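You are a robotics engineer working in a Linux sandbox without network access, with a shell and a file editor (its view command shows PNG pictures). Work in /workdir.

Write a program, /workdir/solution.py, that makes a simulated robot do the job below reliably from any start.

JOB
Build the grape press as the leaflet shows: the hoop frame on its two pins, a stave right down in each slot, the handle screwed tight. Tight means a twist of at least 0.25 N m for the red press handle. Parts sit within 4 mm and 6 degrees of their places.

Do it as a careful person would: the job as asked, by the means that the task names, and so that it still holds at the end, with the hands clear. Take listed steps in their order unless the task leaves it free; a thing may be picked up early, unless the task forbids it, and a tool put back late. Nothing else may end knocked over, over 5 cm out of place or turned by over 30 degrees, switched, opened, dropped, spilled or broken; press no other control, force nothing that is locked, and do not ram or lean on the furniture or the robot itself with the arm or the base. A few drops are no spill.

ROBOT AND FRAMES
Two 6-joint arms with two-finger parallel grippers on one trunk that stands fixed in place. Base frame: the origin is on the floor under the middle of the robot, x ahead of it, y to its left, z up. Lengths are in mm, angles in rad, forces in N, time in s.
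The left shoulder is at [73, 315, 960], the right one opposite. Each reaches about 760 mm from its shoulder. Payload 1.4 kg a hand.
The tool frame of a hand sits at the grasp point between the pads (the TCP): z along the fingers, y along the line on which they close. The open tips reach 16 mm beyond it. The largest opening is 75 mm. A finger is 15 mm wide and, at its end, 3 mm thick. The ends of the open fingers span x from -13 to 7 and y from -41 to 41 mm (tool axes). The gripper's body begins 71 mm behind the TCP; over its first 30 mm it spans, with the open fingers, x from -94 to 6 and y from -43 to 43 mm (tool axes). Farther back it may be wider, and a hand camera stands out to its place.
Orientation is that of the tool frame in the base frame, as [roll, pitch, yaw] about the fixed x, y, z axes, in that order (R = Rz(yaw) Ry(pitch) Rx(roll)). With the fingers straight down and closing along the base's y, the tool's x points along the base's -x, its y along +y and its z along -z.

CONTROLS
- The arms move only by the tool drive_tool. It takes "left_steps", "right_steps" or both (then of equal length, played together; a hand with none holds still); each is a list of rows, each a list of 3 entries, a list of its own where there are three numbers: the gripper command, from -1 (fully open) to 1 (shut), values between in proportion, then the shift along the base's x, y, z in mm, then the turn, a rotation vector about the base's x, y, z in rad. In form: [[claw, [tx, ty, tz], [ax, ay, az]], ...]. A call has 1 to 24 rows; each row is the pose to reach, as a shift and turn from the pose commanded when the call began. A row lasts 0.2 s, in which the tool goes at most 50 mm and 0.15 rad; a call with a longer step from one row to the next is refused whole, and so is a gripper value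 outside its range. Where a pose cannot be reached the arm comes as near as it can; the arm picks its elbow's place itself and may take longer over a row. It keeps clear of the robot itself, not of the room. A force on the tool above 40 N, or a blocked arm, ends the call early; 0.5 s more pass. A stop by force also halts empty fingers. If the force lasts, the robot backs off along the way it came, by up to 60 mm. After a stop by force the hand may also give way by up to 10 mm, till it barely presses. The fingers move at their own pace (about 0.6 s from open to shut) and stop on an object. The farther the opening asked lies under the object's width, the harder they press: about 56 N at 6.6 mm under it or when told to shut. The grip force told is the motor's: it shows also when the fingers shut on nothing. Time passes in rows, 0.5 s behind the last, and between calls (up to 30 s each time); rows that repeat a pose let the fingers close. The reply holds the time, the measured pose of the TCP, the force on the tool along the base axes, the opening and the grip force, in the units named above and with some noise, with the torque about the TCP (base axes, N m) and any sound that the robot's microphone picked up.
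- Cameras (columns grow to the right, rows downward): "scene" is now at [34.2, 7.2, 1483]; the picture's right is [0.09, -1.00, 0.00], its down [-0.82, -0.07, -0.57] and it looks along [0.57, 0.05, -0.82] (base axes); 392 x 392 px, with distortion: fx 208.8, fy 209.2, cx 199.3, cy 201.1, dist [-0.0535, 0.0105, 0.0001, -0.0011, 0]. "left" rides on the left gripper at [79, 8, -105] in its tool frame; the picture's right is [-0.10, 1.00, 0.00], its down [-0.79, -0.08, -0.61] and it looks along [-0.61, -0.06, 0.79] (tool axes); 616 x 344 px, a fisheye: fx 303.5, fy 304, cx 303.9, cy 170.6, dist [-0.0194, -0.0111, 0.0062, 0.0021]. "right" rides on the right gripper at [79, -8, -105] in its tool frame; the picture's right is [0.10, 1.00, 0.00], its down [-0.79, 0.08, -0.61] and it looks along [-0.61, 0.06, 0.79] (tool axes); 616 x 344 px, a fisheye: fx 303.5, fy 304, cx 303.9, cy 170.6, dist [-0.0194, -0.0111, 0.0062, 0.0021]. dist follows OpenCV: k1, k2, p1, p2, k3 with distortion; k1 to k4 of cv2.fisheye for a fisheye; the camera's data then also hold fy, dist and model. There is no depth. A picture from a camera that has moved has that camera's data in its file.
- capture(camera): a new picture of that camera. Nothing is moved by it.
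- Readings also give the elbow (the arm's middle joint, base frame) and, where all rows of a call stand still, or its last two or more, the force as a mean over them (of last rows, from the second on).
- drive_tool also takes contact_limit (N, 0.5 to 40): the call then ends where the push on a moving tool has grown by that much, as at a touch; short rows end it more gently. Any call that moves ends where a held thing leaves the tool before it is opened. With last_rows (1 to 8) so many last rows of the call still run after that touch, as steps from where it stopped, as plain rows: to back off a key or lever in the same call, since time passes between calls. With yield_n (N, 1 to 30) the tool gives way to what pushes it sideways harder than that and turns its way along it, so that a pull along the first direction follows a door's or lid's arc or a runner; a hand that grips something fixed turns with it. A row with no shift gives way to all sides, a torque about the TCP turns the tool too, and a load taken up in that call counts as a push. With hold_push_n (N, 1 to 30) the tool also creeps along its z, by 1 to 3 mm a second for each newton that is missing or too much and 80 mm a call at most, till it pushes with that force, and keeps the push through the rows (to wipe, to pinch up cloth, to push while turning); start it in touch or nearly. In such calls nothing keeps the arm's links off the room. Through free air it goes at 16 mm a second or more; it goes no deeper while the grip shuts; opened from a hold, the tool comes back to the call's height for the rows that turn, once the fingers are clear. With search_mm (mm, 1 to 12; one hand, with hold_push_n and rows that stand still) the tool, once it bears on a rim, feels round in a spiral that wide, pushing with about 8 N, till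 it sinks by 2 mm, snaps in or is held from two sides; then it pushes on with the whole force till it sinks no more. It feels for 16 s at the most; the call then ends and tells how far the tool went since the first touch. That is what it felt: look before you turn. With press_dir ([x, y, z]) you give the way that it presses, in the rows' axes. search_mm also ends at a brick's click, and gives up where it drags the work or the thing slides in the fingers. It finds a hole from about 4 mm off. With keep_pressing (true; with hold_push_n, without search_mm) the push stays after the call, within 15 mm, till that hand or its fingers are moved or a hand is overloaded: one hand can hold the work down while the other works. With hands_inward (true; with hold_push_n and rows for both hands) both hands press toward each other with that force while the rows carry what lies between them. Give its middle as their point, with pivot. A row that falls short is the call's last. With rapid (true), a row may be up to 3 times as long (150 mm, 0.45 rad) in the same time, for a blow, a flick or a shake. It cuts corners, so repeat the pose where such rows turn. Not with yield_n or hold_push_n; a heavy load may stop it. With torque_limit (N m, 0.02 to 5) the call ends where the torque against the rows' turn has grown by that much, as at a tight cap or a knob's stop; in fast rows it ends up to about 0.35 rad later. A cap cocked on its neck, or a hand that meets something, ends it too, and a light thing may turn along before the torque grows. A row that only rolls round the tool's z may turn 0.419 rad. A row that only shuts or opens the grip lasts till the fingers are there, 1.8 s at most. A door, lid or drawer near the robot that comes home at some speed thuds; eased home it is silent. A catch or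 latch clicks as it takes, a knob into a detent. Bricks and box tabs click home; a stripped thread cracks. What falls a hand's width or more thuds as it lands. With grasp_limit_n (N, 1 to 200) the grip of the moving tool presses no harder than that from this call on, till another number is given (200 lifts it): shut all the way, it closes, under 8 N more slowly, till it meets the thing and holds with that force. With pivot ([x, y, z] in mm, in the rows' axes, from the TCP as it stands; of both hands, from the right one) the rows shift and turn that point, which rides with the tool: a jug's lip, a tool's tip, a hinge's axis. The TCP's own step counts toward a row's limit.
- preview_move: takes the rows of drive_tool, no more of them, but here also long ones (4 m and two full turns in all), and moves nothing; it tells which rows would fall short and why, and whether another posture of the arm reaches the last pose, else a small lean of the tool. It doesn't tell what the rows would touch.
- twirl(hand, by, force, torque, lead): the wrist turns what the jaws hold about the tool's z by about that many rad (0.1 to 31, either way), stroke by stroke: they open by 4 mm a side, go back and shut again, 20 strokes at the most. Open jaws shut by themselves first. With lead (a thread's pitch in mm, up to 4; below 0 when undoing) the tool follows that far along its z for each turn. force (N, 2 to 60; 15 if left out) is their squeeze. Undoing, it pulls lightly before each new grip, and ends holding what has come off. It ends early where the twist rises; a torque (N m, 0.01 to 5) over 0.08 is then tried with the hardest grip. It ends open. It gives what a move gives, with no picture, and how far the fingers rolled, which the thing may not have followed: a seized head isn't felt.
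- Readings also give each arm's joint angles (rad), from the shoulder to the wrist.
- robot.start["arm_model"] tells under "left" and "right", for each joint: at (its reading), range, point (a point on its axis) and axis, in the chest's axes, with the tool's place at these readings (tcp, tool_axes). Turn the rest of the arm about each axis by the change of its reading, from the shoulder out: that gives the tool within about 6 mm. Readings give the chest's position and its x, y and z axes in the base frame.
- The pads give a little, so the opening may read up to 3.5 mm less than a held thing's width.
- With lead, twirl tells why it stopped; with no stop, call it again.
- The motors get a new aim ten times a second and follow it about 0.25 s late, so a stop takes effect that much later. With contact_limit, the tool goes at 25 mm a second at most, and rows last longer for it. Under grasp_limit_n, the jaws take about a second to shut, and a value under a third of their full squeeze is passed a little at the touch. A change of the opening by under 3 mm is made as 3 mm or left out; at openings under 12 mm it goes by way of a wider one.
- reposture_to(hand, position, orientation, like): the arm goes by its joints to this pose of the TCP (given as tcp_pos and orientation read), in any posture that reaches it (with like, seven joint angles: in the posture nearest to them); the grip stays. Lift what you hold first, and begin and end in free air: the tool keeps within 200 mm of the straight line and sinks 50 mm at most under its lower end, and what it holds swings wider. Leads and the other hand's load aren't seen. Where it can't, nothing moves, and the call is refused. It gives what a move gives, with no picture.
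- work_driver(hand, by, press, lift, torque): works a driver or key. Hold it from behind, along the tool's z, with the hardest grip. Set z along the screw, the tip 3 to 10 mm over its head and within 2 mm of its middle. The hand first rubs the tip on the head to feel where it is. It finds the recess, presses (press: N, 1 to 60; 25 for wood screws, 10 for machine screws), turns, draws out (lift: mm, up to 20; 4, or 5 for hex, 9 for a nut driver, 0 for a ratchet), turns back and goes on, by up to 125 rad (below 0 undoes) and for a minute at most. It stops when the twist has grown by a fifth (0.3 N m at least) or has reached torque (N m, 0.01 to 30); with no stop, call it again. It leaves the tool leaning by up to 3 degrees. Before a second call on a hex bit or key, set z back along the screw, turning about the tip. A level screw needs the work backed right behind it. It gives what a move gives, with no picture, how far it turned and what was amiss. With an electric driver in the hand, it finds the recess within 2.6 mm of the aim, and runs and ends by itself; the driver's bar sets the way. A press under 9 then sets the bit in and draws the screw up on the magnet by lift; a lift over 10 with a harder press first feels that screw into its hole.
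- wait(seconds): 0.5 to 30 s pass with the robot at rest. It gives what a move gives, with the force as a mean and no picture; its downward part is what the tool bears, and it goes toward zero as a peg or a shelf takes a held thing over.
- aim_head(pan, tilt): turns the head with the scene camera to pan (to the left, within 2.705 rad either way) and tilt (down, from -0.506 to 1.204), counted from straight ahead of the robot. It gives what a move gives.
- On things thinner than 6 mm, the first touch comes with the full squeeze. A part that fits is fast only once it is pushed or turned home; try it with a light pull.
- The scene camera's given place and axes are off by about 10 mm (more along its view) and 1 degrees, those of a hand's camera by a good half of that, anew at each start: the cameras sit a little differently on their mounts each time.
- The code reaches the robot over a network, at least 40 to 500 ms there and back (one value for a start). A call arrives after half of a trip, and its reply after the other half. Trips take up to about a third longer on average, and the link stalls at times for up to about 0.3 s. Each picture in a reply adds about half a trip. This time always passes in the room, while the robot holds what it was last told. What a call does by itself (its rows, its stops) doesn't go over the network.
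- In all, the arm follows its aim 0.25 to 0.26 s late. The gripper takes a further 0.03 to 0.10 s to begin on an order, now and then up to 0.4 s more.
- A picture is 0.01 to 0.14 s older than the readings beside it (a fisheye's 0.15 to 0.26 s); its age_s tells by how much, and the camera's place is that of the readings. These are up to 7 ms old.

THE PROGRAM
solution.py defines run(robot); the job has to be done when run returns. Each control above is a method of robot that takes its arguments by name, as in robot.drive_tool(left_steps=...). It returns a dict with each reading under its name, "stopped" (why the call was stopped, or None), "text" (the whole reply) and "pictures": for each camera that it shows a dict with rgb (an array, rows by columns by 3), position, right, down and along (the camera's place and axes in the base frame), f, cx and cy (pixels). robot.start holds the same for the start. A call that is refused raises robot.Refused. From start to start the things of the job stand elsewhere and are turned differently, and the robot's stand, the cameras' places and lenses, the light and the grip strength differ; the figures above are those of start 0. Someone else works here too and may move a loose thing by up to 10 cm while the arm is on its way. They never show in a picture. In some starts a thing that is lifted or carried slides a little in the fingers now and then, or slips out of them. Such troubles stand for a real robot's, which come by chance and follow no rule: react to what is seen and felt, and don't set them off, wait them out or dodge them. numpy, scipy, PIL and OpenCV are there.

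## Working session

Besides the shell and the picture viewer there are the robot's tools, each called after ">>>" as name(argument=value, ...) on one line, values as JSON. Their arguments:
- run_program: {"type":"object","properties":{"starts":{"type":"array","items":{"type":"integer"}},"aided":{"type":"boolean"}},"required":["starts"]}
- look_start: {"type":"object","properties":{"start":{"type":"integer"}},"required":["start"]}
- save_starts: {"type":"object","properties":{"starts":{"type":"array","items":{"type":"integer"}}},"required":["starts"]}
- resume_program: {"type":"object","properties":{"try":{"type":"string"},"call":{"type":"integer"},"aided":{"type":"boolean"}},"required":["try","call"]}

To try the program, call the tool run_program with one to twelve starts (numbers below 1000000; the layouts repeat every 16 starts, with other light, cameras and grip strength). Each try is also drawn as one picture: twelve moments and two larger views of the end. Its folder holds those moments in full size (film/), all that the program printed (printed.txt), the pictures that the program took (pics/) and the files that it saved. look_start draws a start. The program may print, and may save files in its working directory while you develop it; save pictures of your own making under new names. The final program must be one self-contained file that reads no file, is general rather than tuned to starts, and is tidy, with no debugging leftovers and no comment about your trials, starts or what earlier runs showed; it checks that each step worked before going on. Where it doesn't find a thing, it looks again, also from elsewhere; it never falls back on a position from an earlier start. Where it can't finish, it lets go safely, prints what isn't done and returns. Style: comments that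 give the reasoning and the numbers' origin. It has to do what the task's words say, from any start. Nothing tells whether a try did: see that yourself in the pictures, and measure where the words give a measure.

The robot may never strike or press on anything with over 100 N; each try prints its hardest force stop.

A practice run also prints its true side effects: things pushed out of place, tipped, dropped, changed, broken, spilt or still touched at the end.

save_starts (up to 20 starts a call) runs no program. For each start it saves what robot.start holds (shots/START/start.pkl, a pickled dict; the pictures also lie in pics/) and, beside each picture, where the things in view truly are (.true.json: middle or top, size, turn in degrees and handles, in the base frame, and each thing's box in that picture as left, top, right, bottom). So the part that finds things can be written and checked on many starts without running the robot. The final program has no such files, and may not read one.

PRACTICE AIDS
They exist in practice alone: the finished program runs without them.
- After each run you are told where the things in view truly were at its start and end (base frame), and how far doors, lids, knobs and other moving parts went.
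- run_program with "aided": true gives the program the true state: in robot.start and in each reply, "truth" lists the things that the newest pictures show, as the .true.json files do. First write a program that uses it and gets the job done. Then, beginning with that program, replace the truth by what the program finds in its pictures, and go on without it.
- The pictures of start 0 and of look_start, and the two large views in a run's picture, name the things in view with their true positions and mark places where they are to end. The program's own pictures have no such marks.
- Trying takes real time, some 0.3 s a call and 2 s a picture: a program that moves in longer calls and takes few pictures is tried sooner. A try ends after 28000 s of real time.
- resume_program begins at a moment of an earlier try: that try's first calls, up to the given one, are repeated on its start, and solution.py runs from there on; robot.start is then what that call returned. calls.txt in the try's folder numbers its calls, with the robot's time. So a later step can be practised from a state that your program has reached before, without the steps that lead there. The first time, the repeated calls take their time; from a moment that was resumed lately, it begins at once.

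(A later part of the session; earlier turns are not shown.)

>>> run_program(starts=[263,264,265,266,267,268,269,270,271,272,273,274])

```text
start 263: the program ran to its end; ended at 1333 s after 647 calls; force stops 0; side effects: none; picture: runs/080_start263/film.png
truly, at the start (base frame, mm): grape press base middle [408.0, 57.0, 830.0], turned -88.0 degrees; steel strainer middle [536.0, -158.0, 751.0], turned 174.0 degrees; round pressing board middle [484.0, -389.0, 755.0], turned 129.0 degrees; pressing block middle [418.0, -136.0, 749.0], turned -83.0 degrees; pressing block middle [342.0, -186.0, 749.0], turned -107.0 degrees; pressing block middle [258.0, -170.0, 749.0], turned 64.0 degrees; brass thrust collar middle [456.0, -264.0, 751.0], turned -69.0 degrees; slotted hoop frame middle [490.0, 339.0, 782.0], turned -97.0 degrees; oak stave middle [263.0, 443.0, 802.0], turned -81.0 degrees; oak stave middle [269.0, 402.0, 802.0], turned -81.0 degrees; oak stave middle [276.0, 360.0, 802.0], turned -81.0 degrees; oak stave middle [282.0, 319.0, 802.0], turned -81.0 degrees; oak stave middle [288.0, 277.0, 802.0], turned -81.0 degrees; oak stave middle [295.0, 236.0, 802.0], turned -81.0 degrees; oak stave middle [315.0, 451.0, 802.0], turned -81.0 degrees; oak stave middle [321.0, 410.0, 802.0], turned -81.0 degrees
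truly, at the end (base frame, mm): grape press base middle [408.0, 57.0, 830.0], turned -89.0 degrees; steel strainer middle [418.0, 58.0, 785.0], turned -158.0 degrees; round pressing board middle [418.0, 58.0, 811.0], turned -179.0 degrees; pressing block middle [420.0, 59.0, 835.0], turned -91.0 degrees; pressing block middle [419.0, 59.0, 853.0], turned -178.0 degrees; pressing block middle [420.0, 59.0, 871.0], turned 89.0 degrees; brass thrust collar middle [418.0, 58.0, 891.0], turned -31.0 degrees; slotted hoop frame middle [419.0, 59.0, 816.0], turned -88.0 degrees; oak stave middle [421.0, -10.0, 832.0], turned -178.0 degrees; oak stave middle [479.0, 26.0, 832.0], turned -118.0 degrees; oak stave middle [477.0, 94.0, 832.0], turned 122.0 degrees; oak stave middle [417.0, 126.0, 832.0], turned -178.0 degrees; oak stave middle [359.0, 91.0, 832.0], turned -118.0 degrees; oak stave middle [361.0, 23.0, 832.0], turned -58.0 degrees; oak stave middle [454.0, 1.0, 832.0], turned -148.0 degrees; oak stave middle [487.0, 60.0, 832.0], turned -88.0 degrees
The press is built.

start 264: the program ran to its end; ended at 1539 s after 722 calls; force stops 0; side effects: none; picture: runs/080_start264/film.png
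truly, at the start (base frame, mm): grape press base middle [584.0, 41.0, 830.0], turned -92.0 degrees; steel strainer middle [594.0, -207.0, 751.0], turned -77.0 degrees; round pressing board middle [620.0, -389.0, 755.0], turned -74.0 degrees; pressing block middle [441.0, -275.0, 749.0], turned -46.0 degrees; pressing block middle [453.0, -162.0, 749.0], turned -115.0 degrees; pressing block middle [384.0, -103.0, 749.0], turned -92.0 degrees; brass thrust collar middle [489.0, -405.0, 751.0], turned 98.0 degrees; slotted hoop frame middle [588.0, 312.0, 782.0], turned -87.0 degrees; oak stave middle [371.0, 436.0, 802.0], turned -86.0 degrees; oak stave middle [374.0, 394.0, 802.0], turned -86.0 degrees; oak stave middle [377.0, 352.0, 802.0], turned -86.0 degrees; oak stave middle [380.0, 310.0, 802.0], turned -86.0 degrees; oak stave middle [384.0, 268.0, 802.0], turned -86.0 degrees; oak stave middle [387.0, 226.0, 802.0], turned -86.0 degrees; oak stave middle [423.0, 440.0, 802.0], turned -86.0 degrees; oak stave middle [426.0, 398.0, 802.0], turned -86.0 degrees
truly, at the end (base frame, mm): grape press base middle [437.0, 20.0, 830.0], turned -89.0 degrees; steel strainer middle [449.0, 21.0, 785.0], turned -40.0 degrees; round pressing board middle [447.0, 21.0, 811.0], turned -22.0 degrees; pressing block middle [448.0, 21.0, 853.0], turned 1.0 degrees; pressing block middle [449.0, 21.0, 835.0], turned -88.0 degrees; pressing block middle [450.0, 22.0, 871.0], turned -89.0 degrees; brass thrust collar middle [448.0, 21.0, 891.0], turned 159.0 degrees; slotted hoop frame middle [448.0, 22.0, 816.0], turned 91.0 degrees; oak stave middle [450.0, -47.0, 832.0], turned -179.0 degrees; oak stave middle [508.0, -11.0, 832.0], turned -119.0 degrees; oak stave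 middle [506.0, 57.0, 832.0], turned 121.0 degrees; oak stave middle [446.0, 89.0, 832.0], turned -179.0 degrees; oak stave middle [388.0, 54.0, 832.0], turned -119.0 degrees; oak stave middle [390.0, -14.0, 832.0], turned -59.0 degrees; oak stave middle [483.0, -36.0, 832.0], turned -149.0 degrees; oak stave middle [516.0, 23.0, 832.0], turned -89.0 degrees
handle tight: the handle did not stand up to the push
The press is built.

start 265: the program ran to its end; ended at 410 s after 162 calls; force stops 0; side effects: none; picture: runs/080_start265/film.png
truly, at the start (base frame, mm): grape press base middle [410.0, -409.0, 830.0], turned -135.0 degrees; steel strainer middle [376.0, -653.0, 751.0], turned 42.0 degrees; round pressing board middle [282.0, -785.0, 755.0], turned 148.0 degrees; pressing block middle [253.0, -551.0, 749.0], turned 120.0 degrees; pressing block middle [122.0, -516.0, 749.0], turned 8.0 degrees; pressing block middle [253.0, -324.0, 749.0], turned -141.0 degrees; brass thrust collar middle [183.0, -636.0, 751.0], turned -36.0 degrees; slotted hoop frame middle [642.0, -267.0, 782.0], turned -152.0 degrees; oak stave middle [588.0, -17.0, 802.0], turned -132.0 degrees; oak stave middle [560.0, -48.0, 802.0], turned -132.0 degrees; oak stave middle [532.0, -80.0, 802.0], turned -132.0 degrees; oak stave middle [504.0, -111.0, 802.0], turned -132.0 degrees; oak stave middle [476.0, -142.0, 802.0], turned -132.0 degrees; oak stave middle [448.0, -173.0, 802.0], turned -132.0 degrees; oak stave middle [627.0, -52.0, 802.0], turned -132.0 degrees; oak stave middle [599.0, -83.0, 802.0], turned -132.0 degrees
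truly, at the end (base frame, mm): grape press base middle [410.0, -409.0, 830.0], turned -135.0 degrees; steel strainer middle [416.0, -416.0, 785.0], turned 61.0 degrees; round pressing board middle [417.0, -416.0, 811.0], turned -164.0 degrees; pressing block middle [418.0, -415.0, 853.0], turned 136.0 degrees; pressing block middle [122.0, -516.0, 749.0], turned 8.0 degrees; pressing block middle [418.0, -418.0, 835.0], turned 45.0 degrees; brass thrust collar middle [183.0, -636.0, 751.0], turned -36.0 degrees; slotted hoop frame middle [642.0, -267.0, 782.0], turned -152.0 degrees; oak stave middle [588.0, -17.0, 802.0], turned -132.0 degrees; oak stave middle [560.0, -48.0, 802.0], turned -132.0 degrees; oak stave middle [532.0, -80.0, 802.0], turned -132.0 degrees; oak stave middle [504.0, -111.0, 802.0], turned -132.0 degrees; oak stave middle [476.0, -142.0, 802.0], turned -132.0 degrees; oak stave middle [448.0, -173.0, 802.0], turned -132.0 degrees; oak stave middle [627.0, -52.0, 802.0], turned -132.0 degrees; oak stave middle [599.0, -83.0, 802.0], turned -132.0 degrees
block 3: no grip gets a block to its place
block 3: no grip gets a block to its place
block 3: no grip gets a block to its place
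block 3: no grip gets a block to its place
block 3: no grip gets a block to its place
block 3: no grip gets a block to its place
block 3: no grip gets a block to its place
block 3: no grip gets a block to its place
Not done: block 3, frame, blocks in line, stave 1, stave 2, stave 3, stave 4, stave 5, stave 6, stave 7, stave 8, stave 9, stave 10, stave 11, stave 12, blocks in line, collar, handle, handle tight

start 266: the program ran to its end; ended at 1388 s after 727 calls; force stops 0; side effects: none; picture: runs/080_start266/film.png
truly, at the start (base frame, mm): grape press base middle [527.0, -7.0, 830.0], turned -96.0 degrees; steel strainer middle [620.0, -208.0, 751.0], turned -97.0 degrees; round pressing board middle [702.0, -409.0, 755.0], turned -30.0 degrees; pressing block middle [499.0, -209.0, 749.0], turned -93.0 degrees; pressing block middle [434.0, -223.0, 749.0], turned -90.0 degrees; pressing block middle [350.0, -171.0, 749.0], turned 88.0 degrees; brass thrust collar middle [543.0, -335.0, 751.0], turned -169.0 degrees; slotted hoop frame middle [606.0, 295.0, 782.0], turned -95.0 degrees; oak stave middle [408.0, 384.0, 802.0], turned -90.0 degrees; oak stave middle [408.0, 342.0, 802.0], turned -90.0 degrees; oak stave middle [407.0, 300.0, 802.0], turned -90.0 degrees; oak stave middle [407.0, 258.0, 802.0], turned -90.0 degrees; oak stave middle [407.0, 216.0, 802.0], turned -90.0 degrees; oak stave middle [407.0, 174.0, 802.0], turned -90.0 degrees; oak stave middle [460.0, 384.0, 802.0], turned -90.0 degrees; oak stave middle [460.0, 342.0, 802.0], turned -90.0 degrees
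truly, at the end (base frame, mm): grape press base middle [441.0, 3.0, 830.0], turned -97.0 degrees; steel strainer middle [450.0, 1.0, 785.0], turned -78.0 degrees; round pressing board middle [450.0, 1.0, 811.0], turned 2.0 degrees; pressing block middle [450.0, 1.0, 853.0], turned 174.0 degrees; pressing block middle [453.0, 2.0, 871.0], turned -94.0 degrees; pressing block middle [452.0, 1.0, 835.0], turned 81.0 degrees; brass thrust collar middle [451.0, 2.0, 891.0], turned -140.0 degrees; slotted hoop frame middle [452.0, 2.0, 816.0], turned -97.0 degrees; oak stave middle [444.0, -66.0, 832.0], turned 173.0 degrees; oak stave middle [506.0, -39.0, 832.0], turned -127.0 degrees; oak stave middle [514.0, 29.0, 832.0], turned -67.0 degrees; oak stave middle [492.0, 57.0, 832.0], turned -37.0 degrees; oak stave middle [397.0, 42.0, 832.0], turned -127.0 degrees; oak stave middle [389.0, -25.0, 832.0], turned -67.0 degrees; oak stave middle [478.0, -61.0, 832.0], turned -157.0 degrees; oak stave middle [519.0, -6.0, 832.0], turned -97.0 degrees
collar: stopped in row 6 (right hand): the held thing left the tool; the commanded pose is now the measured one
handle tight: the handle did not stand up to the push
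The press is built.

start 267: the program ran to its end; ended at 1733 s after 791 calls; force stops 0; side effects: none; picture: runs/080_start267/film.png
truly, at the start (base frame, mm): grape press base middle [586.0, -104.0, 830.0], turned -98.0 degrees; steel strainer middle [670.0, -305.0, 751.0], turned -90.0 degrees; round pressing board middle [757.0, -455.0, 755.0], turned 54.0 degrees; pressing block middle [554.0, -309.0, 749.0], turned -83.0 degrees; pressing block middle [498.0, -295.0, 749.0], turned -90.0 degrees; pressing block middle [420.0, -299.0, 749.0], turned 100.0 degrees; brass thrust collar middle [622.0, -464.0, 751.0], turned -73.0 degrees; slotted hoop frame middle [655.0, 157.0, 782.0], turned -95.0 degrees; oak stave middle [461.0, 312.0, 802.0], turned -93.0 degrees; oak stave middle [458.0, 270.0, 802.0], turned -93.0 degrees; oak stave middle [456.0, 228.0, 802.0], turned -93.0 degrees; oak stave middle [454.0, 186.0, 802.0], turned -93.0 degrees; oak stave middle [452.0, 144.0, 802.0], turned -93.0 degrees; oak stave middle [450.0, 102.0, 802.0], turned -93.0 degrees; oak stave middle [512.0, 309.0, 802.0], turned -93.0 degrees; oak stave middle [510.0, 267.0, 802.0], turned -93.0 degrees
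truly, at the end (base frame, mm): grape press base middle [482.0, -67.0, 830.0], turned -104.0 degrees; steel strainer middle [491.0, -70.0, 785.0], turned -62.0 degrees; round pressing board middle [491.0, -70.0, 811.0], turned 102.0 degrees; pressing block middle [494.0, -72.0, 871.0], turned 74.0 degrees; pressing block middle [492.0, -70.0, 835.0], turned -100.0 degrees; pressing block middle [492.0, -70.0, 853.0], turned 166.0 degrees; brass thrust collar middle [492.0, -71.0, 891.0], turned -29.0 degrees; slotted hoop frame middle [493.0, -69.0, 816.0], turned -104.0 degrees; oak stave middle [512.0, -135.0, 832.0], turned -163.0 degrees; oak stave middle [559.0, -86.0, 832.0], turned -104.0 degrees; oak stave middle [477.0, -136.0, 832.0], turned -14.0 degrees; oak stave middle [540.0, -20.0, 832.0], turned -43.0 degrees; oak stave middle [444.0, -23.0, 832.0], turned -133.0 degrees; oak stave middle [428.0, -89.0, 832.0], turned -74.0 degrees; oak stave middle [542.0, -117.0, 832.0], turned -133.0 degrees; oak stave middle [558.0, -50.0, 832.0], turned -74.0 degrees
stave 9: stopped in row 5 (left hand): the held thing left the tool; the commanded pose is now the measured one
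collar: stopped in row 6 (right hand): the held thing left the tool; the commanded pose is now the measured one
The press is built.

start 268: the program ran to its end; ended at 1434 s after 703 calls; force stops 0; side effects: none; picture: runs/080_start268/film.png
truly, at the start (base frame, mm): grape press base middle [476.0, -50.0, 830.0], turned -90.0 degrees; steel strainer middle [555.0, -268.0, 751.0], turned -88.0 degrees; round pressing board middle [640.0, -463.0, 755.0], turned -24.0 degrees; pressing block middle [659.0, -28.0, 749.0], turned -63.0 degrees; pressing block middle [394.0, -265.0, 749.0], turned -115.0 degrees; pressing block middle [308.0, -72.0, 749.0], turned 93.0 degrees; brass thrust collar middle [678.0, -342.0, 751.0], turned -121.0 degrees; slotted hoop frame middle [554.0, 218.0, 782.0], turned -93.0 degrees; oak stave middle [354.0, 343.0, 802.0], turned -95.0 degrees; oak stave middle [350.0, 302.0, 802.0], turned -95.0 degrees; oak stave middle [347.0, 260.0, 802.0], turned -95.0 degrees; oak stave middle [343.0, 218.0, 802.0], turned -95.0 degrees; oak stave middle [340.0, 176.0, 802.0], turned -95.0 degrees; oak stave middle [336.0, 134.0, 802.0], turned -95.0 degrees; oak stave middle [405.0, 339.0, 802.0], turned -95.0 degrees; oak stave middle [402.0, 297.0, 802.0], turned -95.0 degrees
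truly, at the end (base frame, mm): grape press base middle [411.0, -38.0, 830.0], turned -93.0 degrees; round pressing board middle [421.0, -38.0, 811.0], turned 26.0 degrees; pressing block middle [421.0, -37.0, 871.0], turned -91.0 degrees; pressing block middle [423.0, -38.0, 835.0], turned -93.0 degrees; pressing block middle [421.0, -37.0, 853.0], turned -3.0 degrees; brass thrust collar middle [421.0, -38.0, 891.0], turned -72.0 degrees; slotted hoop frame middle [421.0, -38.0, 816.0], turned -93.0 degrees; oak stave middle [417.0, -106.0, 832.0], turned 176.0 degrees; oak stave middle [478.0, -75.0, 832.0], turned -123.0 degrees; oak stave middle [482.0, -7.0, 832.0], turned -63.0 degrees; oak stave middle [425.0, 30.0, 832.0], turned 176.0 degrees; oak stave middle [365.0, 0.0, 832.0], turned -123.0 degrees; oak stave middle [361.0, -68.0, 832.0], turned -63.0 degrees; oak stave middle [452.0, -99.0, 832.0], turned -154.0 degrees; oak stave middle [489.0, -42.0, 832.0], turned -94.0 degrees; oak stave middle [459.0, 19.0, 832.0], turned -33.0 degrees
The press is built.

start 269: the program ran to its end; ended at 1353 s after 670 calls; force stops 0; side effects: none; picture: runs/080_start269/film.png
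truly, at the start (base frame, mm): grape press base middle [530.0, 59.0, 830.0], turned -93.0 degrees; steel strainer middle [606.0, -188.0, 751.0], turned 96.0 degrees; round pressing board middle [595.0, -357.0, 755.0], turned -180.0 degrees; pressing block middle [483.0, -143.0, 749.0], turned -92.0 degrees; pressing block middle [396.0, -157.0, 749.0], turned -73.0 degrees; pressing block middle [313.0, -83.0, 749.0], turned -95.0 degrees; brass thrust collar middle [355.0, -254.0, 751.0], turned 13.0 degrees; slotted hoop frame middle [565.0, 329.0, 782.0], turned -91.0 degrees; oak stave middle [321.0, 440.0, 802.0], turned -87.0 degrees; oak stave middle [324.0, 398.0, 802.0], turned -87.0 degrees; oak stave middle [326.0, 356.0, 802.0], turned -87.0 degrees; oak stave middle [328.0, 314.0, 802.0], turned -87.0 degrees; oak stave middle [331.0, 272.0, 802.0], turned -87.0 degrees; oak stave middle [333.0, 230.0, 802.0], turned -87.0 degrees; oak stave middle [373.0, 443.0, 802.0], turned -87.0 degrees; oak stave middle [375.0, 401.0, 802.0], turned -87.0 degrees
truly, at the end (base frame, mm): grape press base middle [448.0, 47.0, 830.0], turned -88.0 degrees; round pressing board middle [459.0, 48.0, 811.0], turned -136.0 degrees; pressing block middle [460.0, 47.0, 835.0], turned -87.0 degrees; pressing block middle [460.0, 46.0, 871.0], turned -86.0 degrees; pressing block middle [460.0, 48.0, 853.0], turned 3.0 degrees; brass thrust collar middle [459.0, 47.0, 891.0], turned 55.0 degrees; slotted hoop frame middle [459.0, 48.0, 816.0], turned 92.0 degrees; oak stave middle [461.0, -20.0, 832.0], turned -178.0 degrees; oak stave middle [519.0, 16.0, 832.0], turned -118.0 degrees; oak stave middle [516.0, 83.0, 832.0], turned 122.0 degrees; oak stave middle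 [457.0, 116.0, 832.0], turned -177.0 degrees; oak stave middle [399.0, 80.0, 832.0], turned -118.0 degrees; oak stave middle [402.0, 12.0, 832.0], turned -58.0 degrees; oak stave middle [495.0, -10.0, 832.0], turned -148.0 degrees; oak stave middle [527.0, 50.0, 832.0], turned -88.0 degrees; oak stave middle [491.0, 108.0, 832.0], turned 152.0 degrees
The press is built.

start 270: the program ran to its end; ended at 1156 s after 613 calls; force stops 0; side effects: none; picture: runs/080_start270/film.png
truly, at the start (base frame, mm): grape press base middle [432.0, 37.0, 830.0], turned -93.0 degrees; steel strainer middle [542.0, -160.0, 751.0], turned -82.0 degrees; round pressing board middle [545.0, -349.0, 755.0], turned -174.0 degrees; pressing block middle [409.0, -160.0, 749.0], turned -84.0 degrees; pressing block middle [321.0, -154.0, 749.0], turned -82.0 degrees; pressing block middle [402.0, -280.0, 749.0], turned -168.0 degrees; brass thrust collar middle [361.0, -407.0, 751.0], turned -58.0 degrees; slotted hoop frame middle [501.0, 317.0, 782.0], turned -92.0 degrees; oak stave middle [263.0, 455.0, 802.0], turned -77.0 degrees; oak stave middle [272.0, 414.0, 802.0], turned -77.0 degrees; oak stave middle [281.0, 374.0, 802.0], turned -77.0 degrees; oak stave middle [291.0, 333.0, 802.0], turned -77.0 degrees; oak stave middle [300.0, 292.0, 802.0], turned -77.0 degrees; oak stave middle [309.0, 251.0, 802.0], turned -77.0 degrees; oak stave middle [314.0, 467.0, 802.0], turned -77.0 degrees; oak stave middle [323.0, 426.0, 802.0], turned -77.0 degrees
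truly, at the end (base frame, mm): grape press base middle [432.0, 37.0, 830.0], turned -94.0 degrees; steel strainer middle [443.0, 36.0, 785.0], turned -52.0 degrees; round pressing board middle [444.0, 36.0, 811.0], turned -125.0 degrees; pressing block middle [444.0, 38.0, 835.0], turned -97.0 degrees; pressing block middle [443.0, 37.0, 853.0], turned -3.0 degrees; pressing block middle [442.0, 36.0, 871.0], turned -91.0 degrees; brass thrust collar middle [442.0, 37.0, 891.0], turned 20.0 degrees; slotted hoop frame middle [443.0, 37.0, 816.0], turned -94.0 degrees; oak stave middle [439.0, -31.0, 832.0], turned 176.0 degrees; oak stave middle [500.0, 0.0, 832.0], turned -124.0 degrees; oak stave middle [504.0, 67.0, 832.0], turned -64.0 degrees; oak stave middle [448.0, 105.0, 832.0], turned -3.0 degrees; oak stave middle [387.0, 75.0, 832.0], turned -124.0 degrees; oak stave middle [383.0, 7.0, 832.0], turned -64.0 degrees; oak stave middle [473.0, -24.0, 832.0], turned -154.0 degrees; oak stave middle [511.0, 32.0, 832.0], turned -93.0 degrees
The press is built.

start 271: the program ran to its end; ended at 1464 s after 710 calls; force stops 0; side effects: none; picture: runs/080_start271/film.png
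truly, at the start (base frame, mm): grape press base middle [520.0, 97.0, 830.0], turned -96.0 degrees; steel strainer middle [633.0, -109.0, 751.0], turned -96.0 degrees; round pressing board middle [665.0, -349.0, 755.0], turned 72.0 degrees; pressing block middle [552.0, -234.0, 749.0], turned -172.0 degrees; pressing block middle [496.0, -93.0, 749.0], turned -127.0 degrees; pressing block middle [389.0, -116.0, 749.0], turned -73.0 degrees; brass thrust collar middle [386.0, -243.0, 751.0], turned 110.0 degrees; slotted hoop frame middle [605.0, 374.0, 782.0], turned -96.0 degrees; oak stave middle [385.0, 529.0, 802.0], turned -88.0 degrees; oak stave middle [387.0, 487.0, 802.0], turned -88.0 degrees; oak stave middle [388.0, 445.0, 802.0], turned -88.0 degrees; oak stave middle [389.0, 403.0, 802.0], turned -88.0 degrees; oak stave middle [390.0, 361.0, 802.0], turned -88.0 degrees; oak stave middle [391.0, 319.0, 802.0], turned -88.0 degrees; oak stave middle [437.0, 530.0, 802.0], turned -88.0 degrees; oak stave middle [439.0, 488.0, 802.0], turned -88.0 degrees
truly, at the end (base frame, mm): grape press base middle [446.0, 83.0, 830.0], turned -96.0 degrees; steel strainer middle [456.0, 82.0, 785.0], turned -75.0 degrees; round pressing board middle [456.0, 82.0, 811.0], turned 108.0 degrees; pressing block middle [458.0, 83.0, 871.0], turned -100.0 degrees; pressing block middle [456.0, 84.0, 835.0], turned -96.0 degrees; pressing block middle [457.0, 83.0, 853.0], turned -7.0 degrees; brass thrust collar middle [458.0, 84.0, 891.0], turned 144.0 degrees; slotted hoop frame middle [457.0, 83.0, 816.0], turned -96.0 degrees; oak stave middle [450.0, 15.0, 832.0], turned 174.0 degrees; oak stave middle [511.0, 43.0, 832.0], turned -126.0 degrees; oak stave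 middle [518.0, 110.0, 832.0], turned -66.0 degrees; oak stave middle [463.0, 150.0, 832.0], turned 174.0 degrees; oak stave middle [402.0, 123.0, 832.0], turned -126.0 degrees; oak stave middle [395.0, 55.0, 832.0], turned -66.0 degrees; oak stave middle [484.0, 21.0, 832.0], turned -156.0 degrees; oak stave middle [524.0, 76.0, 832.0], turned -96.0 degrees
The press is built.

start 272: the program ran to its end; ended at 1517 s after 787 calls; force stops 0; side effects: none; picture: runs/080_start272/film.png
truly, at the start (base frame, mm): grape press base middle [635.0, 61.0, 830.0], turned -88.0 degrees; steel strainer middle [707.0, -171.0, 751.0], turned -100.0 degrees; round pressing board middle [751.0, -352.0, 755.0], turned 110.0 degrees; pressing block middle [510.0, -376.0, 749.0], turned 18.0 degrees; pressing block middle [412.0, 48.0, 749.0], turned -118.0 degrees; pressing block middle [496.0, -135.0, 749.0], turned 86.0 degrees; brass thrust collar middle [557.0, -173.0, 751.0], turned 102.0 degrees; slotted hoop frame middle [629.0, 327.0, 782.0], turned -104.0 degrees; oak stave middle [435.0, 449.0, 802.0], turned -93.0 degrees; oak stave middle [432.0, 407.0, 802.0], turned -93.0 degrees; oak stave middle [430.0, 365.0, 802.0], turned -93.0 degrees; oak stave middle [428.0, 323.0, 802.0], turned -93.0 degrees; oak stave middle [425.0, 281.0, 802.0], turned -93.0 degrees; oak stave middle [423.0, 239.0, 802.0], turned -93.0 degrees; oak stave middle [487.0, 446.0, 802.0], turned -93.0 degrees; oak stave middle [484.0, 404.0, 802.0], turned -93.0 degrees
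truly, at the end (base frame, mm): grape press base middle [491.0, 51.0, 830.0], turned -86.0 degrees; round pressing board middle [502.0, 52.0, 811.0], turned 150.0 degrees; pressing block middle [502.0, 53.0, 853.0], turned 2.0 degrees; pressing block middle [502.0, 52.0, 871.0], turned -88.0 degrees; pressing block middle [503.0, 53.0, 835.0], turned 92.0 degrees; brass thrust collar middle [501.0, 51.0, 891.0], turned 134.0 degrees; slotted hoop frame middle [502.0, 52.0, 816.0], turned -86.0 degrees; oak stave middle [507.0, -16.0, 832.0], turned -176.0 degrees; oak stave middle [563.0, 22.0, 832.0], turned -116.0 degrees; oak stave middle [559.0, 90.0, 832.0], turned 124.0 degrees; oak stave middle [498.0, 121.0, 832.0], turned -176.0 degrees; oak stave middle [441.0, 83.0, 832.0], turned -116.0 degrees; oak stave middle [446.0, 15.0, 832.0], turned -56.0 degrees; oak stave middle [540.0, -4.0, 832.0], turned -146.0 degrees; oak stave middle [570.0, 57.0, 832.0], turned -86.0 degrees; oak stave middle [532.0, 114.0, 832.0], turned 154.0 degrees
The press is built.

start 273: the program ran to its end; ended at 1692 s after 843 calls; force stops 0; side effects: none; picture: runs/080_start273/film.png
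truly, at the start (base frame, mm): grape press base middle [658.0, 88.0, 830.0], turned -86.0 degrees; steel strainer middle [754.0, -110.0, 751.0], turned -83.0 degrees; round pressing board middle [732.0, -276.0, 755.0], turned -52.0 degrees; pressing block middle [621.0, -101.0, 749.0], turned -72.0 degrees; pressing block middle [521.0, -101.0, 749.0], turned -100.0 degrees; pressing block middle [456.0, -93.0, 749.0], turned 81.0 degrees; brass thrust collar middle [569.0, -322.0, 751.0], turned -170.0 degrees; slotted hoop frame middle [694.0, 389.0, 782.0], turned -69.0 degrees; oak stave middle [468.0, 490.0, 802.0], turned -86.0 degrees; oak stave middle [471.0, 448.0, 802.0], turned -86.0 degrees; oak stave middle [474.0, 406.0, 802.0], turned -86.0 degrees; oak stave middle [477.0, 364.0, 802.0], turned -86.0 degrees; oak stave middle [480.0, 322.0, 802.0], turned -86.0 degrees; oak stave middle [483.0, 280.0, 802.0], turned -86.0 degrees; oak stave middle [519.0, 493.0, 802.0], turned -86.0 degrees; oak stave middle [523.0, 452.0, 802.0], turned -86.0 degrees
truly, at the end (base frame, mm): grape press base middle [524.0, 116.0, 830.0], turned -89.0 degrees; round pressing board middle [534.0, 116.0, 811.0], turned 11.0 degrees; pressing block middle [536.0, 117.0, 871.0], turned 90.0 degrees; pressing block middle [534.0, 117.0, 853.0], turned -179.0 degrees; pressing block middle [534.0, 117.0, 835.0], turned 91.0 degrees; brass thrust collar middle [535.0, 117.0, 891.0], turned -122.0 degrees; slotted hoop frame middle [535.0, 117.0, 816.0], turned -89.0 degrees; oak stave middle [536.0, 49.0, 832.0], turned -179.0 degrees; oak stave middle [594.0, 85.0, 832.0], turned -119.0 degrees; oak stave middle [593.0, 152.0, 832.0], turned -59.0 degrees; oak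 stave middle [567.0, 177.0, 832.0], turned 151.0 degrees; oak stave middle [476.0, 150.0, 832.0], turned -119.0 degrees; oak stave middle [477.0, 82.0, 832.0], turned -59.0 degrees; oak stave middle [570.0, 59.0, 832.0], turned -149.0 degrees; oak stave middle [602.0, 119.0, 832.0], turned -89.0 degrees; oak stave middle [533.0, 185.0, 832.0], turned -179.0 degrees
The press is built.

start 274: the program ran to its end; ended at 1413 s after 682 calls; force stops 0; side effects: none; picture: runs/080_start274/film.png
truly, at the start (base frame, mm): grape press base middle [494.0, 52.0, 830.0], turned -96.0 degrees; steel strainer middle [563.0, -190.0, 751.0], turned -117.0 degrees; round pressing board middle [544.0, -385.0, 755.0], turned 178.0 degrees; pressing block middle [306.0, 70.0, 749.0], turned -83.0 degrees; pressing block middle [443.0, -150.0, 749.0], turned -101.0 degrees; pressing block middle [308.0, -155.0, 749.0], turned -89.0 degrees; brass thrust collar middle [406.0, -384.0, 751.0], turned -57.0 degrees; slotted hoop frame middle [544.0, 310.0, 782.0], turned -98.0 degrees; oak stave middle [340.0, 461.0, 802.0], turned -92.0 degrees; oak stave middle [338.0, 419.0, 802.0], turned -92.0 degrees; oak stave middle [337.0, 377.0, 802.0], turned -92.0 degrees; oak stave middle [335.0, 335.0, 802.0], turned -92.0 degrees; oak stave middle [334.0, 293.0, 802.0], turned -92.0 degrees; oak stave middle [332.0, 251.0, 802.0], turned -92.0 degrees; oak stave middle [392.0, 459.0, 802.0], turned -92.0 degrees; oak stave middle [390.0, 417.0, 802.0], turned -92.0 degrees
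truly, at the end (base frame, mm): grape press base middle [416.0, 40.0, 830.0], turned -95.0 degrees; steel strainer middle [426.0, 39.0, 785.0], turned -93.0 degrees; round pressing board middle [428.0, 40.0, 811.0], turned -122.0 degrees; pressing block middle [429.0, 41.0, 871.0], turned -95.0 degrees; pressing block middle [428.0, 38.0, 835.0], turned -94.0 degrees; pressing block middle [429.0, 40.0, 853.0], turned -6.0 degrees; brass thrust collar middle [426.0, 40.0, 891.0], turned -3.0 degrees; slotted hoop frame middle [428.0, 40.0, 816.0], turned 85.0 degrees; oak stave middle [422.0, -28.0, 832.0], turned 175.0 degrees; oak stave middle [483.0, 1.0, 832.0], turned -125.0 degrees; oak stave middle [490.0, 68.0, 832.0], turned 115.0 degrees; oak stave middle [434.0, 108.0, 832.0], turned 175.0 degrees; oak stave middle [373.0, 79.0, 832.0], turned -125.0 degrees; oak stave middle [367.0, 12.0, 832.0], turned -65.0 degrees; oak stave middle [457.0, -22.0, 832.0], turned -155.0 degrees; oak stave middle [496.0, 34.0, 832.0], turned -95.0 degrees
The press is built.
```

```bash
cd /workdir; python dev/end.py 080; cat src/f_plan.py; sed -n 330,520p src/g_hands.py
```

```text
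# ----------------------------------------------------------------------------------------------
# Choosing a grip
# ----------------------------------------------------------------------------------------------

# A way to hold a part: the fingers' heading and the pinched spot in the part's frame, the height of the
# fingertips' lowest corner, the part's width there, the opening with which to come and go, and what speaks against it.
Hold = namedtuple('Hold', 'heading x y tips width opening cost', defaults=[0.0])


def frame_hold(angle, way):
    """By the side of the upper hoop at this angle, the fingers heading that way along it (degrees). If it can be helped,
    that is a side without a post, and the inner finger doesn't lean over an end of the top block."""
    post = 3.4 * (angle % 90 == 0)
    cost = 3.0 if (angle, way) in ((30, 90), (150, -90)) else post
    return Hold(np.radians(angle + way), *((SLOT_AT + post / 2) * toward(np.radians(angle))[:2]), 63.0, 16.0 + post, 28.0 + post, cost)


HOLDS = {'strainer': [Hold(0.0, 0.0, 0.0, 7.0, 31.6, 50.0)],
         'board': [Hold(0.0, 0.0, 0.0, 18.5, 40.0, 58.0)],
         'block': [Hold(0.0, x, 0.0, 5.0, 34.0, 48.0, 0.01 * abs(x)) for x in (0.0, -24.0)],
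         'collar': [Hold(0.0, 0.0, 0.0, 8.0, 36.8, 56.0)],
         'handle': [Hold(heading, 0.0, 0.0, 7.0, 31.0, 47.0) for heading in (0.0, -0.45, 0.45)],
         'stave': [Hold(0.0, 0.0, 0.0, 98.0, STAVE_THICKNESS, 20.0), Hold(np.pi / 2, 0.0, 0.0, 98.0, STAVE_WIDTH, 35.0)],
         'frame': [frame_hold(angle, way) for angle in range(0, 180, 30) for way in (-90, 90)],
         'lying stave': [Hold(heading, x, 0.0, 2.5, STAVE_WIDTH, 40.0, 0.01 * (40.0 - x)) for heading in (0.0, np.pi) for x in (40.0, 20.0, 0.0)],
         'upturned collar': [Hold(heading, 0.0, 0.0, 11.0, 40.0, 56.0) for heading in (0.0, np.pi)],  # both by the wide rim
         'lying collar': [Hold(heading, -10.0, 0.0, 11.0, 40.0, 56.0) for heading in (0.0, np.pi)],
         'upturned handle': [Hold(heading, 0.0, 0.0, 16.5, 31.0, 47.0) for heading in (0.0, np.pi)],  # both by the foot, closing along the rods
         'lying handle': [Hold(heading, x, 0.0, 11.0, 31.0, 47.0) for heading, x in ((0.0, -14.0), (np.pi, -11.5))]}
# The base is only slid, by a side of its spout or by its wall.
WALLS = ([Hold(np.pi / 2, side * SPOUT_SIDE, -126.0, PAN_FLOOR + 3.0, 3.0, 18.0) for side in (-1, 1)]
         + [Hold(angle + way * np.pi / 2, *((PAN_RADIUS - 2.0) * toward(angle)[:2]), PAN_FLOOR + 3.0, 4.0, 20.0)
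            for angle in np.radians(np.arange(-70, 251, 10)) for way in (-1, 1)])
ANY_WAY, BOTH_WAYS = yaws(12, 360), yaws(180, 360)
ALIKE = {'strainer': ANY_WAY, 'board': ANY_WAY, 'collar': ANY_WAY,  # the turns that leave a part looking the same
         'block': BOTH_WAYS, 'handle': BOTH_WAYS, 'stave': BOTH_WAYS, 'frame': BOTH_WAYS,
         'lying stave': BOTH_WAYS, 'upturned collar': ANY_WAY, 'lying collar': (0.0,), 'upturned handle': BOTH_WAYS, 'lying handle': (0.0,)}
# For dragging a part: the radius and the height of its flat top, and those of its hub.
PLATES = {'strainer': (56.0, 3.4), 'board': (56.0, 15.4)}
HUBS = {'strainer': (15.8, 22.0), 'board': (20.0, 30.0), 'collar': (15.6, 22.0), 'handle': (HANDLE_HUB, 25.7)}
TILTS = np.radians([0, 10, 18, 25, 31, 37, 42, 47, 52, 57, 62, 67])
# Leaning fingers reach farther, but their camera sees less of what is under them. A little lean is best; after
# two setbacks in a row others are preferred, so that a grip that fails isn't repeated for ever.
LEANS = (0.2, 0.2, -0.2, 0.5, 0.0, 0.35, 0.2, 0.6)

# A part's place: its pose on a parent (None for the table); the height over it at which the part is still in
# free air; the greatest height from which it may be let go; the turns that are equally right; by how much the
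# fingers may open there; and the pose within it of a part that is to be tipped over.
Place = namedtuple('Place', 'parent local entry slack turns play tipped', defaults=[OPEN, np.eye(4)])
Grip = namedtuple('Grip', 'arm hold G turn place_turn')  # G is the tool's pose in the part's frame


def pose_of(place):
    return place.local if place.parent is None else place.parent.T @ place.local


def pockets(rack):
    return [Place(rack, pocket, 34.0, 0.0, BOTH_WAYS) for pocket in POCKETS]


def slots(base):
    return [Place(base, upright(*(SLOT_AT * toward(angle))[:2], PAN_FLOOR, angle + np.pi / 2), FRAME_TOP + 9.0, 36.0, BOTH_WAYS)
            for angle in yaws(30, 360)]


def tool_on(hold, tilt, sideways=0.0):
    R = rot_z(hold.heading) @ rot_x(sideways) @ tool_axes(0.0, tilt)
    lowest = TIPS * [-1.0 if tilt < 0.0 else 1.0, 1.0, 1.0]
    return pose(R, [hold.x, hold.y, hold.tips - (R @ (lowest - PINCH))[2]] - R @ PINCH)


def tips_at(point, heading, tilt, roll=0.0):
    R = tool_axes(heading, tilt) @ rot_z(roll)
    return pose(R, point - R @ (TIPS * [np.cos(roll), 1.0, 1.0]))


def awkwardness(arm, poses):
    """How badly the worst of the poses suits the arm; infinite if one is out of reach."""
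    worst = 0.0
    for T in poses:
        if leeway(joints_for(arm.side, T)) < -0.25:
            return np.inf
        q = arm.solve(T, 2)
        if leeway(q) < 0.02:
            return np.inf
        worst = max(worst, 1.2 * ramp(leeway(q), 0.4, 0.0) ** 2 + 0.25 * q[4] ** 2 + 0.08 * q[5] ** 2)
    return worst


def best_turn(room, T, turns, G, lifts, opening):
    """Of the equivalent turns, the one at which the hand does best at all the lifts over the pose: (cost, turn)."""
    options = []
    for turn in turns:
        poses = [shifted(spun(T, turn) @ G, lift * UP) for lift in lifts]
        options.append((awkwardness(room.arm, poses), turn, poses))
    best = (np.inf, 0.0)
    for cost, turn, poses in sorted(options, key=lambda option: option[0]):
        if cost < best[0]:
            gap = min(room.gap(T, opening) for T in poses)
            if gap > 1.0:
                best = min(best, (cost + 0.8 * ramp(gap, 6.0, 1.0), turn))
    return best


def choose_grip(world, arms, part, place, where=None):
    """The best Grip for taking the part (at where, if not where it is) and for putting it in its place; or None.
    Without a place, taking it is enough."""
    best, least = None, np.inf
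    rise = [STAVE_LENGTH + 5.0] * (part.kind == 'stave')  # a stave must go straight up till it is over the others
    # The two flattest tilts serve only for far staves, and to lay a far frame nearer.
    flat = rise or (part.kind == 'frame' and (place is None or place.parent is None))
    back = () if rise else TILTS[1:3] if part.kind == part.name else TILTS[1:7]  # a fallen part takes a wide swing
    tilts = (*(TILTS if flat else TILTS[:-2]), *np.negative(back))
    for arm in arms:
        room = Room(world, arm, ignore=[part, *world.arms])  # the other arm will have made way
        for tilt, hold in itertools.product(tilts, HOLDS[part.kind]):
            # A finger widens toward its heading. Held steeply, it must be set back so as not to reach past its side of the hoop.
            steep = ramp(tilt, 0.35, 0.0) * (part.kind == 'frame')
            G, cost = shifted(tool_on(hold, tilt), -9.0 * steep * toward(hold.heading)), 1.5 * (tilt - world.lean) ** 2 + hold.cost + steep
            turn = place_turn = 0.0
            if cost < least:
                more, turn = best_turn(room, part.T if where is None else where, ALIKE[part.kind], G, (0.0, 25.0, 55.0, *rise), hold.opening)
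                cost += more
            if cost < least and place is not None:
                lifts = (place.slack, (place.slack + place.entry) / 2, place.entry, *rise)
                more, place_turn = best_turn(room, pose_of(place), place.turns, place.tipped @ G, lifts, hold.opening)
                cost += more
            if cost < least:
                best, least = Grip(arm, hold, G, turn, place_turn), cost
    return best


def choose_touch(world, options, width, ignore=()):
    """The best way to put the fingertips on something. Each option is a cost, the tool's pose at the touch, and
    the shift that it is to make from there. Returns the arm, the pose and the shift; or None."""
    best, least = None, np.inf
    for arm in world.arms:
        room = Room(world, arm, ignore=[*ignore, *world.arms])
        for cost, T, shift in sorted(options, key=lambda option: option[0]):
            poses = [T, shifted(T, 20.0 * UP), shifted(T, 45.0 * UP), shifted(T, shift / 2), shifted(T, shift)]
            cost += awkwardness(arm, poses) if cost < least else 0.0
            if cost < least:
                gap = min(room.gap(P, width) for P in poses[:3])
                if gap > 1.5 and cost + 0.8 * ramp(gap, 6.0, 1.5) < least:
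                    best, least = (arm, T, shift), cost + 0.8 * ramp(gap, 6.0, 1.5)
    return best


def drag_poses(part, outward, shift):
    """Poses of shut fingers, with their costs, from which they can draw a part along by the shift.

    Up to a tilt of 42 degrees their pads meet its top and hold there. Beyond that they slide, and must reach
    over an edge instead; with the hand rolled on its side they reach the farthest."""
    heading, spots, hooks = bearing(-shift), [], []
    if part.kind == 'block':
        # Drawn by one end, a block also swings into line with the arm.
        spots = [(0.04 * abs(y), apply(part.T, [x, y, 18.0])) for x in (-38.0, 38.0) for y in (-9.0, 0.0, 9.0)]
        across = abs(np.sin(heading - part.yaw))
        hooks = [apply(part.T, [x, 0.0, 12.0]) + (17.0 / across + 11.0) * toward(heading) for x in (-28.0, 28.0) if across > 0.87]
    else:
        hooks = [part.at + (HUBS[part.kind][0] + 11.0) * toward(heading) + (HUBS[part.kind][1] - 6.0) * UP]
    if part.kind in PLATES:
        radius, z = PLATES[part.kind]
        spots = [(cost, part.at - (radius - inset) * toward(outward) + z * UP) for cost, inset in ((0.0, 18.0), (0.3, 12.0), (0.7, 8.0))]
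    return ([(cost + 0.5 * tilt - 0.01 * (point - part.at) @ unit(shift), tips_at(point, outward + swing, tilt))
             for cost, point in spots for swing in (0.0, -0.35, 0.35) for tilt in TILTS[3:7]]
            + [(0.8 + tilt + abs(swing) - 0.01 * (point - part.at) @ toward(outward + np.pi), tips_at(point, heading + swing, tilt, roll))
               for point in hooks for swing in (0.0, -0.25, 0.25) for tilt in TILTS[4:] for roll in (0.0, -np.pi / 2, np.pi / 2)])


def in_the_way(world, body, shifts, margin=12.0):
    """For each other thing on the table, whether the body would come within the margin of it when slid by each of the shifts."""
    hits = {}
    for other in world.standing():
        if other is not body:
            touching = other.footprint()[:, None] - body.footprint()  # the shifts at which the two overlap
            gaps = -depth_in(touching, np.linspace(0.0, 1.0, 9)[:, None, None] * shifts)
            hits[other] = gaps.min(0) < min(margin, gaps[0, 0] - 0.5)
    return hits

    def drag(self, part):
        """Draws a small part nearer with shut fingers. Returns whether there was a way."""
        def options():
            outward = bearing(part.at - self.nearest_arm(part.at).axis)
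            shifts = np.array([-far * toward(outward + swing) for far in (75.0, 50.0, 25.0) for swing in np.arange(-1.2, 1.3, 0.3)])
            costs = shifts @ toward(outward) / 60.0 + 2.0 * (np.linalg.norm(shifts, axis=1) < 30.0)  # the shortest is for tight spots
            for other, hit in in_the_way(self.world, part, shifts).items():
                costs[hit] += 1.5 if other.kind in SMALL else np.inf  # small parts are just nudged along
            return [(costs[k] + cost, T, shifts[k]) for k in np.argsort(costs)[:8] if costs[k] < np.inf
                    for cost, T in drag_poses(part, outward, shifts[k])]

        touched = self.touch(part, options, 0.0, ignore=[part]) if part.kind in SMALL else None
        if touched is None:
            return False
        arm, shift = touched
        start, began = arm.pose_at(arm.aim), arm.at
        # The tips press down with 4 N, and lead by the 2 N at which such a part then slides.
        press, pull = (wrench_of(force, start[:3, :3] @ TIPS) for force in (-4.0 * UP, 2.2 * unit(shift)))
        with contextlib.suppress(Setback):  # if the part sticks, what has been gained is kept
            arm.follow([arm.aim] * 3, press, hold=0)
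            arm.follow([arm.aim, *arm.line(shifted(start, shift), 8.0)], press + pull)
        arm.follow([arm.solve(shifted(start, (arm.at - began) * [1, 1, 0]))], hold=0)
        self.lift_off(arm, part, arm.at - began, 25.0)
        return True

    def pull(self, base, goal):
        """Pinches a wall on that side of the base, and slides the base to the goal. Returns whether there was a way."""
        def options():
            shift = (goal - base.at) * [1, 1, 0]
            # Held off its line of travel, the base would swing round.
            offs = [abs(wrap(np.arctan2(hold.y, hold.x) + base.yaw - bearing(shift))) for hold in WALLS]
            # Pads that sit askew on the wall creep off it, so they are trusted for a short way only.
            short = shift * min(1.0, 50.0 / np.linalg.norm(shift))
            return [(1.5 * off + 0.3 * tilt + 2.0 * abs(sideways), base.T @ tool_on(hold, tilt, sideways), short if sideways else shift)
                    for hold, off in zip(WALLS, offs) if off < 0.5 for tilt in TILTS[:7] for sideways in (0.0, -0.15, 0.15, -0.3, 0.3)]

        touched = self.touch(base, options, 19.0)
        if touched is None:
            return False
        arm, shift = touched
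        way, began, rest = unit(shift), arm.at, np.inf
        arm.open_to(0.0)
        with contextlib.suppress(Setback):  # if the base sticks, what has been gained is kept
            while 1.0 < arm.width < 12.0:
                # The base slides at about 17 N, which stretch the arm by 6 mm. Asked for 26 N, the tool creeps 4 mm a row.
                before, rest = rest, (began + shift - arm.at) @ way + 6.0
                if not 6.0 < rest < before - 2.0:
                    break
                if before == np.inf:
                    arm.follow([arm.aim] * 3, wrench_of(10.0 * way - 2.0 * UP), hold=0)
                arm.drive(np.zeros((int(np.clip(rest / 4.0, 3, 14)), 6)), hold_push_n=26.0, press_dir=way.tolist())
        arm.resync()
        gone = arm.at - began
        arm.open_to(19.0)
        self.world.unturned.add(base)
        self.lift_off(arm, base, gone, 8.0)
        return True

    def fetch(self, parts, place):
        """Takes one of the parts with a grip that suits the place. If there is none, they or their neighbours are first moved."""
        # Beyond 680 mm the arm is nearly straight, and too unsure to grip.
        for _ in range(3):
            if self.nearest_arm(parts[0].at).distance(parts[0].at) < 680.0 or not self.drag(parts[0]):
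                break
        for _ in range(9):
            for part in parts:
                grip = self.take(part, place)
                if grip is not None:
                    return grip
            stuck = [part for part in parts if not choose_grip(self.world, self.arms, part, None)]
            if any(self.set_aside(part, place) for part in parts) or any(map(self.drag, stuck)) or any(map(self.clear_around, stuck)):
                continue
            if parts[0].kind != 'block' or len(place.turns) > 2:
                break
            # Fingers lean only along a block, so a place across the arm may be out of reach. It goes on askew, to be turned later.
            place = place._replace(turns=np.r_[BOTH_WAYS - 0.35, BOTH_WAYS + 0.35])
        raise Setback(f'no grip gets a {parts[0].kind} to its place')

    def stand_up(self, stave):
        """Takes a stave that lies on the table, and stands it in the rack."""
        world, tipped = self.world, inv(SHAPES['stave'].resting(FELLED))
        free = [place._replace(tipped=tipped) for place in self.free_pockets([self.nearest_arm(stave.at)])]
        place = next((place for place in free if choose_grip(world, self.arms, stave, place)), free[-1])
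        grip = self.fetch([stave], place)
        stave.kind, stave.shape, held = 'stave', SHAPES['stave'], stave.local @ inv(tipped)
        world.put(stave, grip.arm.T @ held, grip.arm, doubt_in_fingers(stave, held, 1.0, 0.025, 0.01))
        self.put(grip._replace(G=tipped @ grip.G), place._replace(tipped=np.eye(4)))

    def tip_over(self, part):
        """Tips the collar or the handle from its head to its side, or from there to its foot. The hand can't swing that far
        over the table, but they fall the rest of the way from 54 and 43 degrees on."""
        tipped = part.shape.resting(rot_y(-np.radians(72 if part.kind.startswith('upturned') else 60)))
        spots = [place._replace(turns=ALIKE[part.name], tipped=tipped) for place in self.spare_places(part, [self.nearest_arm(part.at)])]
        place = next((place for place in spots if choose_grip(self.world, self.arms, part, place)), spots[0])
        self.put(self.fetch([part], place), place)

    def search(self):
        """Goes on looking till every part has been found, and has been confirmed from near."""
        world, world.ghosts = self.world, []
        lookouts = [(arm, arm.axis + far * toward(world.ahead + swing) + TABLE_Z * UP)
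                    for arm in self.arms for far in (290.0, 520.0) for swing in (0.0, -0.6, 0.6, -1.2, 1.2)]
        for _ in range(30):
            body = next((body for body in world.standing() if body not in world.sure), None)
            # The small parts are laid out together, so what is missing is likely near the others.
            near = np.mean([other.at for other in world.bodies if other.kind in SMALL] or [np.zeros(3)], 0)
            lookouts.sort(key=lambda lookout: np.linalg.norm(lookout[1] - near) + 1e4 * (depth_in(world.table(), lookout[1]) < -80.0))
            if body is not None:
                self.confirm(body)
            elif world.missing() and lookouts:
                arm, target = lookouts.pop(0)
                for _ in itertools.islice(self.inspect(arm, target, (400.0, 330.0, 470.0)), 1):
                    world.discover(world.look(arm)[0])
                    world.discover(world.survey_view())  # the arm no longer hides from the head what it did
            else:
                break
        if world.missing():
            raise Setback(f'not to be found: {", ".join(world.missing())}')

    def seek_staves(self, places):
        """Looks whether staves that have been lost stand in some of the places."""
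        world, holder = self.world, places[0].parent
        arm = self.nearest_arm(holder.at)
        viewpoints = itertools.islice(self.inspect(arm, holder.at + 80.0 * UP), 4)
        while len(world.all('stave')) < len(POCKETS) and next(viewpoints, None) is not None:
            view = world.look(arm)[0]
            for place in places:
                if self.placed('stave', place) is None:
                    stave = Body('stave', SHAPES['stave'], np.eye(4))
                    self.expect(stave, place)
                    if world.try_fit(view, [stave])[0] < WOOD_MATCH + 0.05 or stave.seen < 50:
                        world.forget(stave)

    def confirm(self, body):
        """Looks at a body from near, and forgets it if it isn't there."""
        world, seen = self.world, []
        for arm in sorted(self.arms, key=lambda arm: arm.distance(body.at)):
            for _ in itertools.islice(self.inspect(arm, body.middle, (330.0, 400.0, 470.0)), 2):
                view, found = world.look(arm)
                world.discover(view)
                seen.append(body in found)
                if body in world.sure:
                    return
        if any(seen) or not seen or any(rider in world.sure for rider in world.group(body)):
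            world.sure.add(body)
        else:
            world.forget(body)
            world.ghosts.append(body)

    def put_back(self, arm):
        """Puts the load in a spare place."""
        part, room = arm.load, Room(self.world, arm, ignore=self.arms)
        for place in self.spare_places(part, [arm]):
            cost, turn = best_turn(room, pose_of(place), place.turns, inv(part.local), (0.0, place.entry), self.grip.hold.opening)
            if cost < np.inf:
                return self.put(self.grip._replace(place_turn=turn), place)

    def set_down(self, arm):
        """The last resort: lowers the load, however it sits in the fingers, till it bears on a free spot of the table."""
        part, spots = arm.load, self.free_places(arm.load)
        off = np.abs(arm.distance(spots) - 430.0) + 0.3 * np.linalg.norm(spots[:, :2] - part.at[:2], axis=1)
        x, y, _ = spots[np.argmin(off + 500.0 * np.abs(wrap(spots[:, 2] - part.yaw, np.pi)))]
        lowest = apply(part.T, part.shape.points)[:, 2].min()
        self.travel(arm, shifted(arm.T, [x - part.at[0], y - part.at[1], TABLE_Z + 50.0 - lowest]))
        arm.slide(-52.0 * UP, 6.0)
        arm.load = None
        self.world.dropped.add(part.name)
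        self.world.put(part, upright(x, y, TABLE_Z, part.yaw), None, doubt(3.0, 0.0, 0.0, 5.0))
        arm.open_to(self.grip.hold.opening)
        arm.rise(60.0)

    def lift_clear(self, arm):
        part = arm.load
        if part is not None and arm.width < 4.0:  # it has slipped out
            self.world.forget(part)
            self.world.dropped.add(part.name)
            arm.load = part = None
        if part is None and arm.claw == 1.0 and arm.width > 4.0:
            arm.open_to(arm.width + 12.0)
        lowest = arm.at[2] - 16.0 if part is None else apply(part.T, part.shape.points)[:, 2].min()
        arm.rise(np.clip(TABLE_Z + SPINDLE_TOP + 10.0 - lowest, 0.0, 45.0 if part is None else 160.0))

    def free_hand(self, arm):
        """After a setback: lifts the hand clear, and puts down what it still holds."""
        self.lift_clear(arm)
        for put_down in (self.put_back, self.set_down):
            try:
                if arm.load is not None:
                    put_down(arm)
            except Setback:
                self.lift_clear(arm)
```

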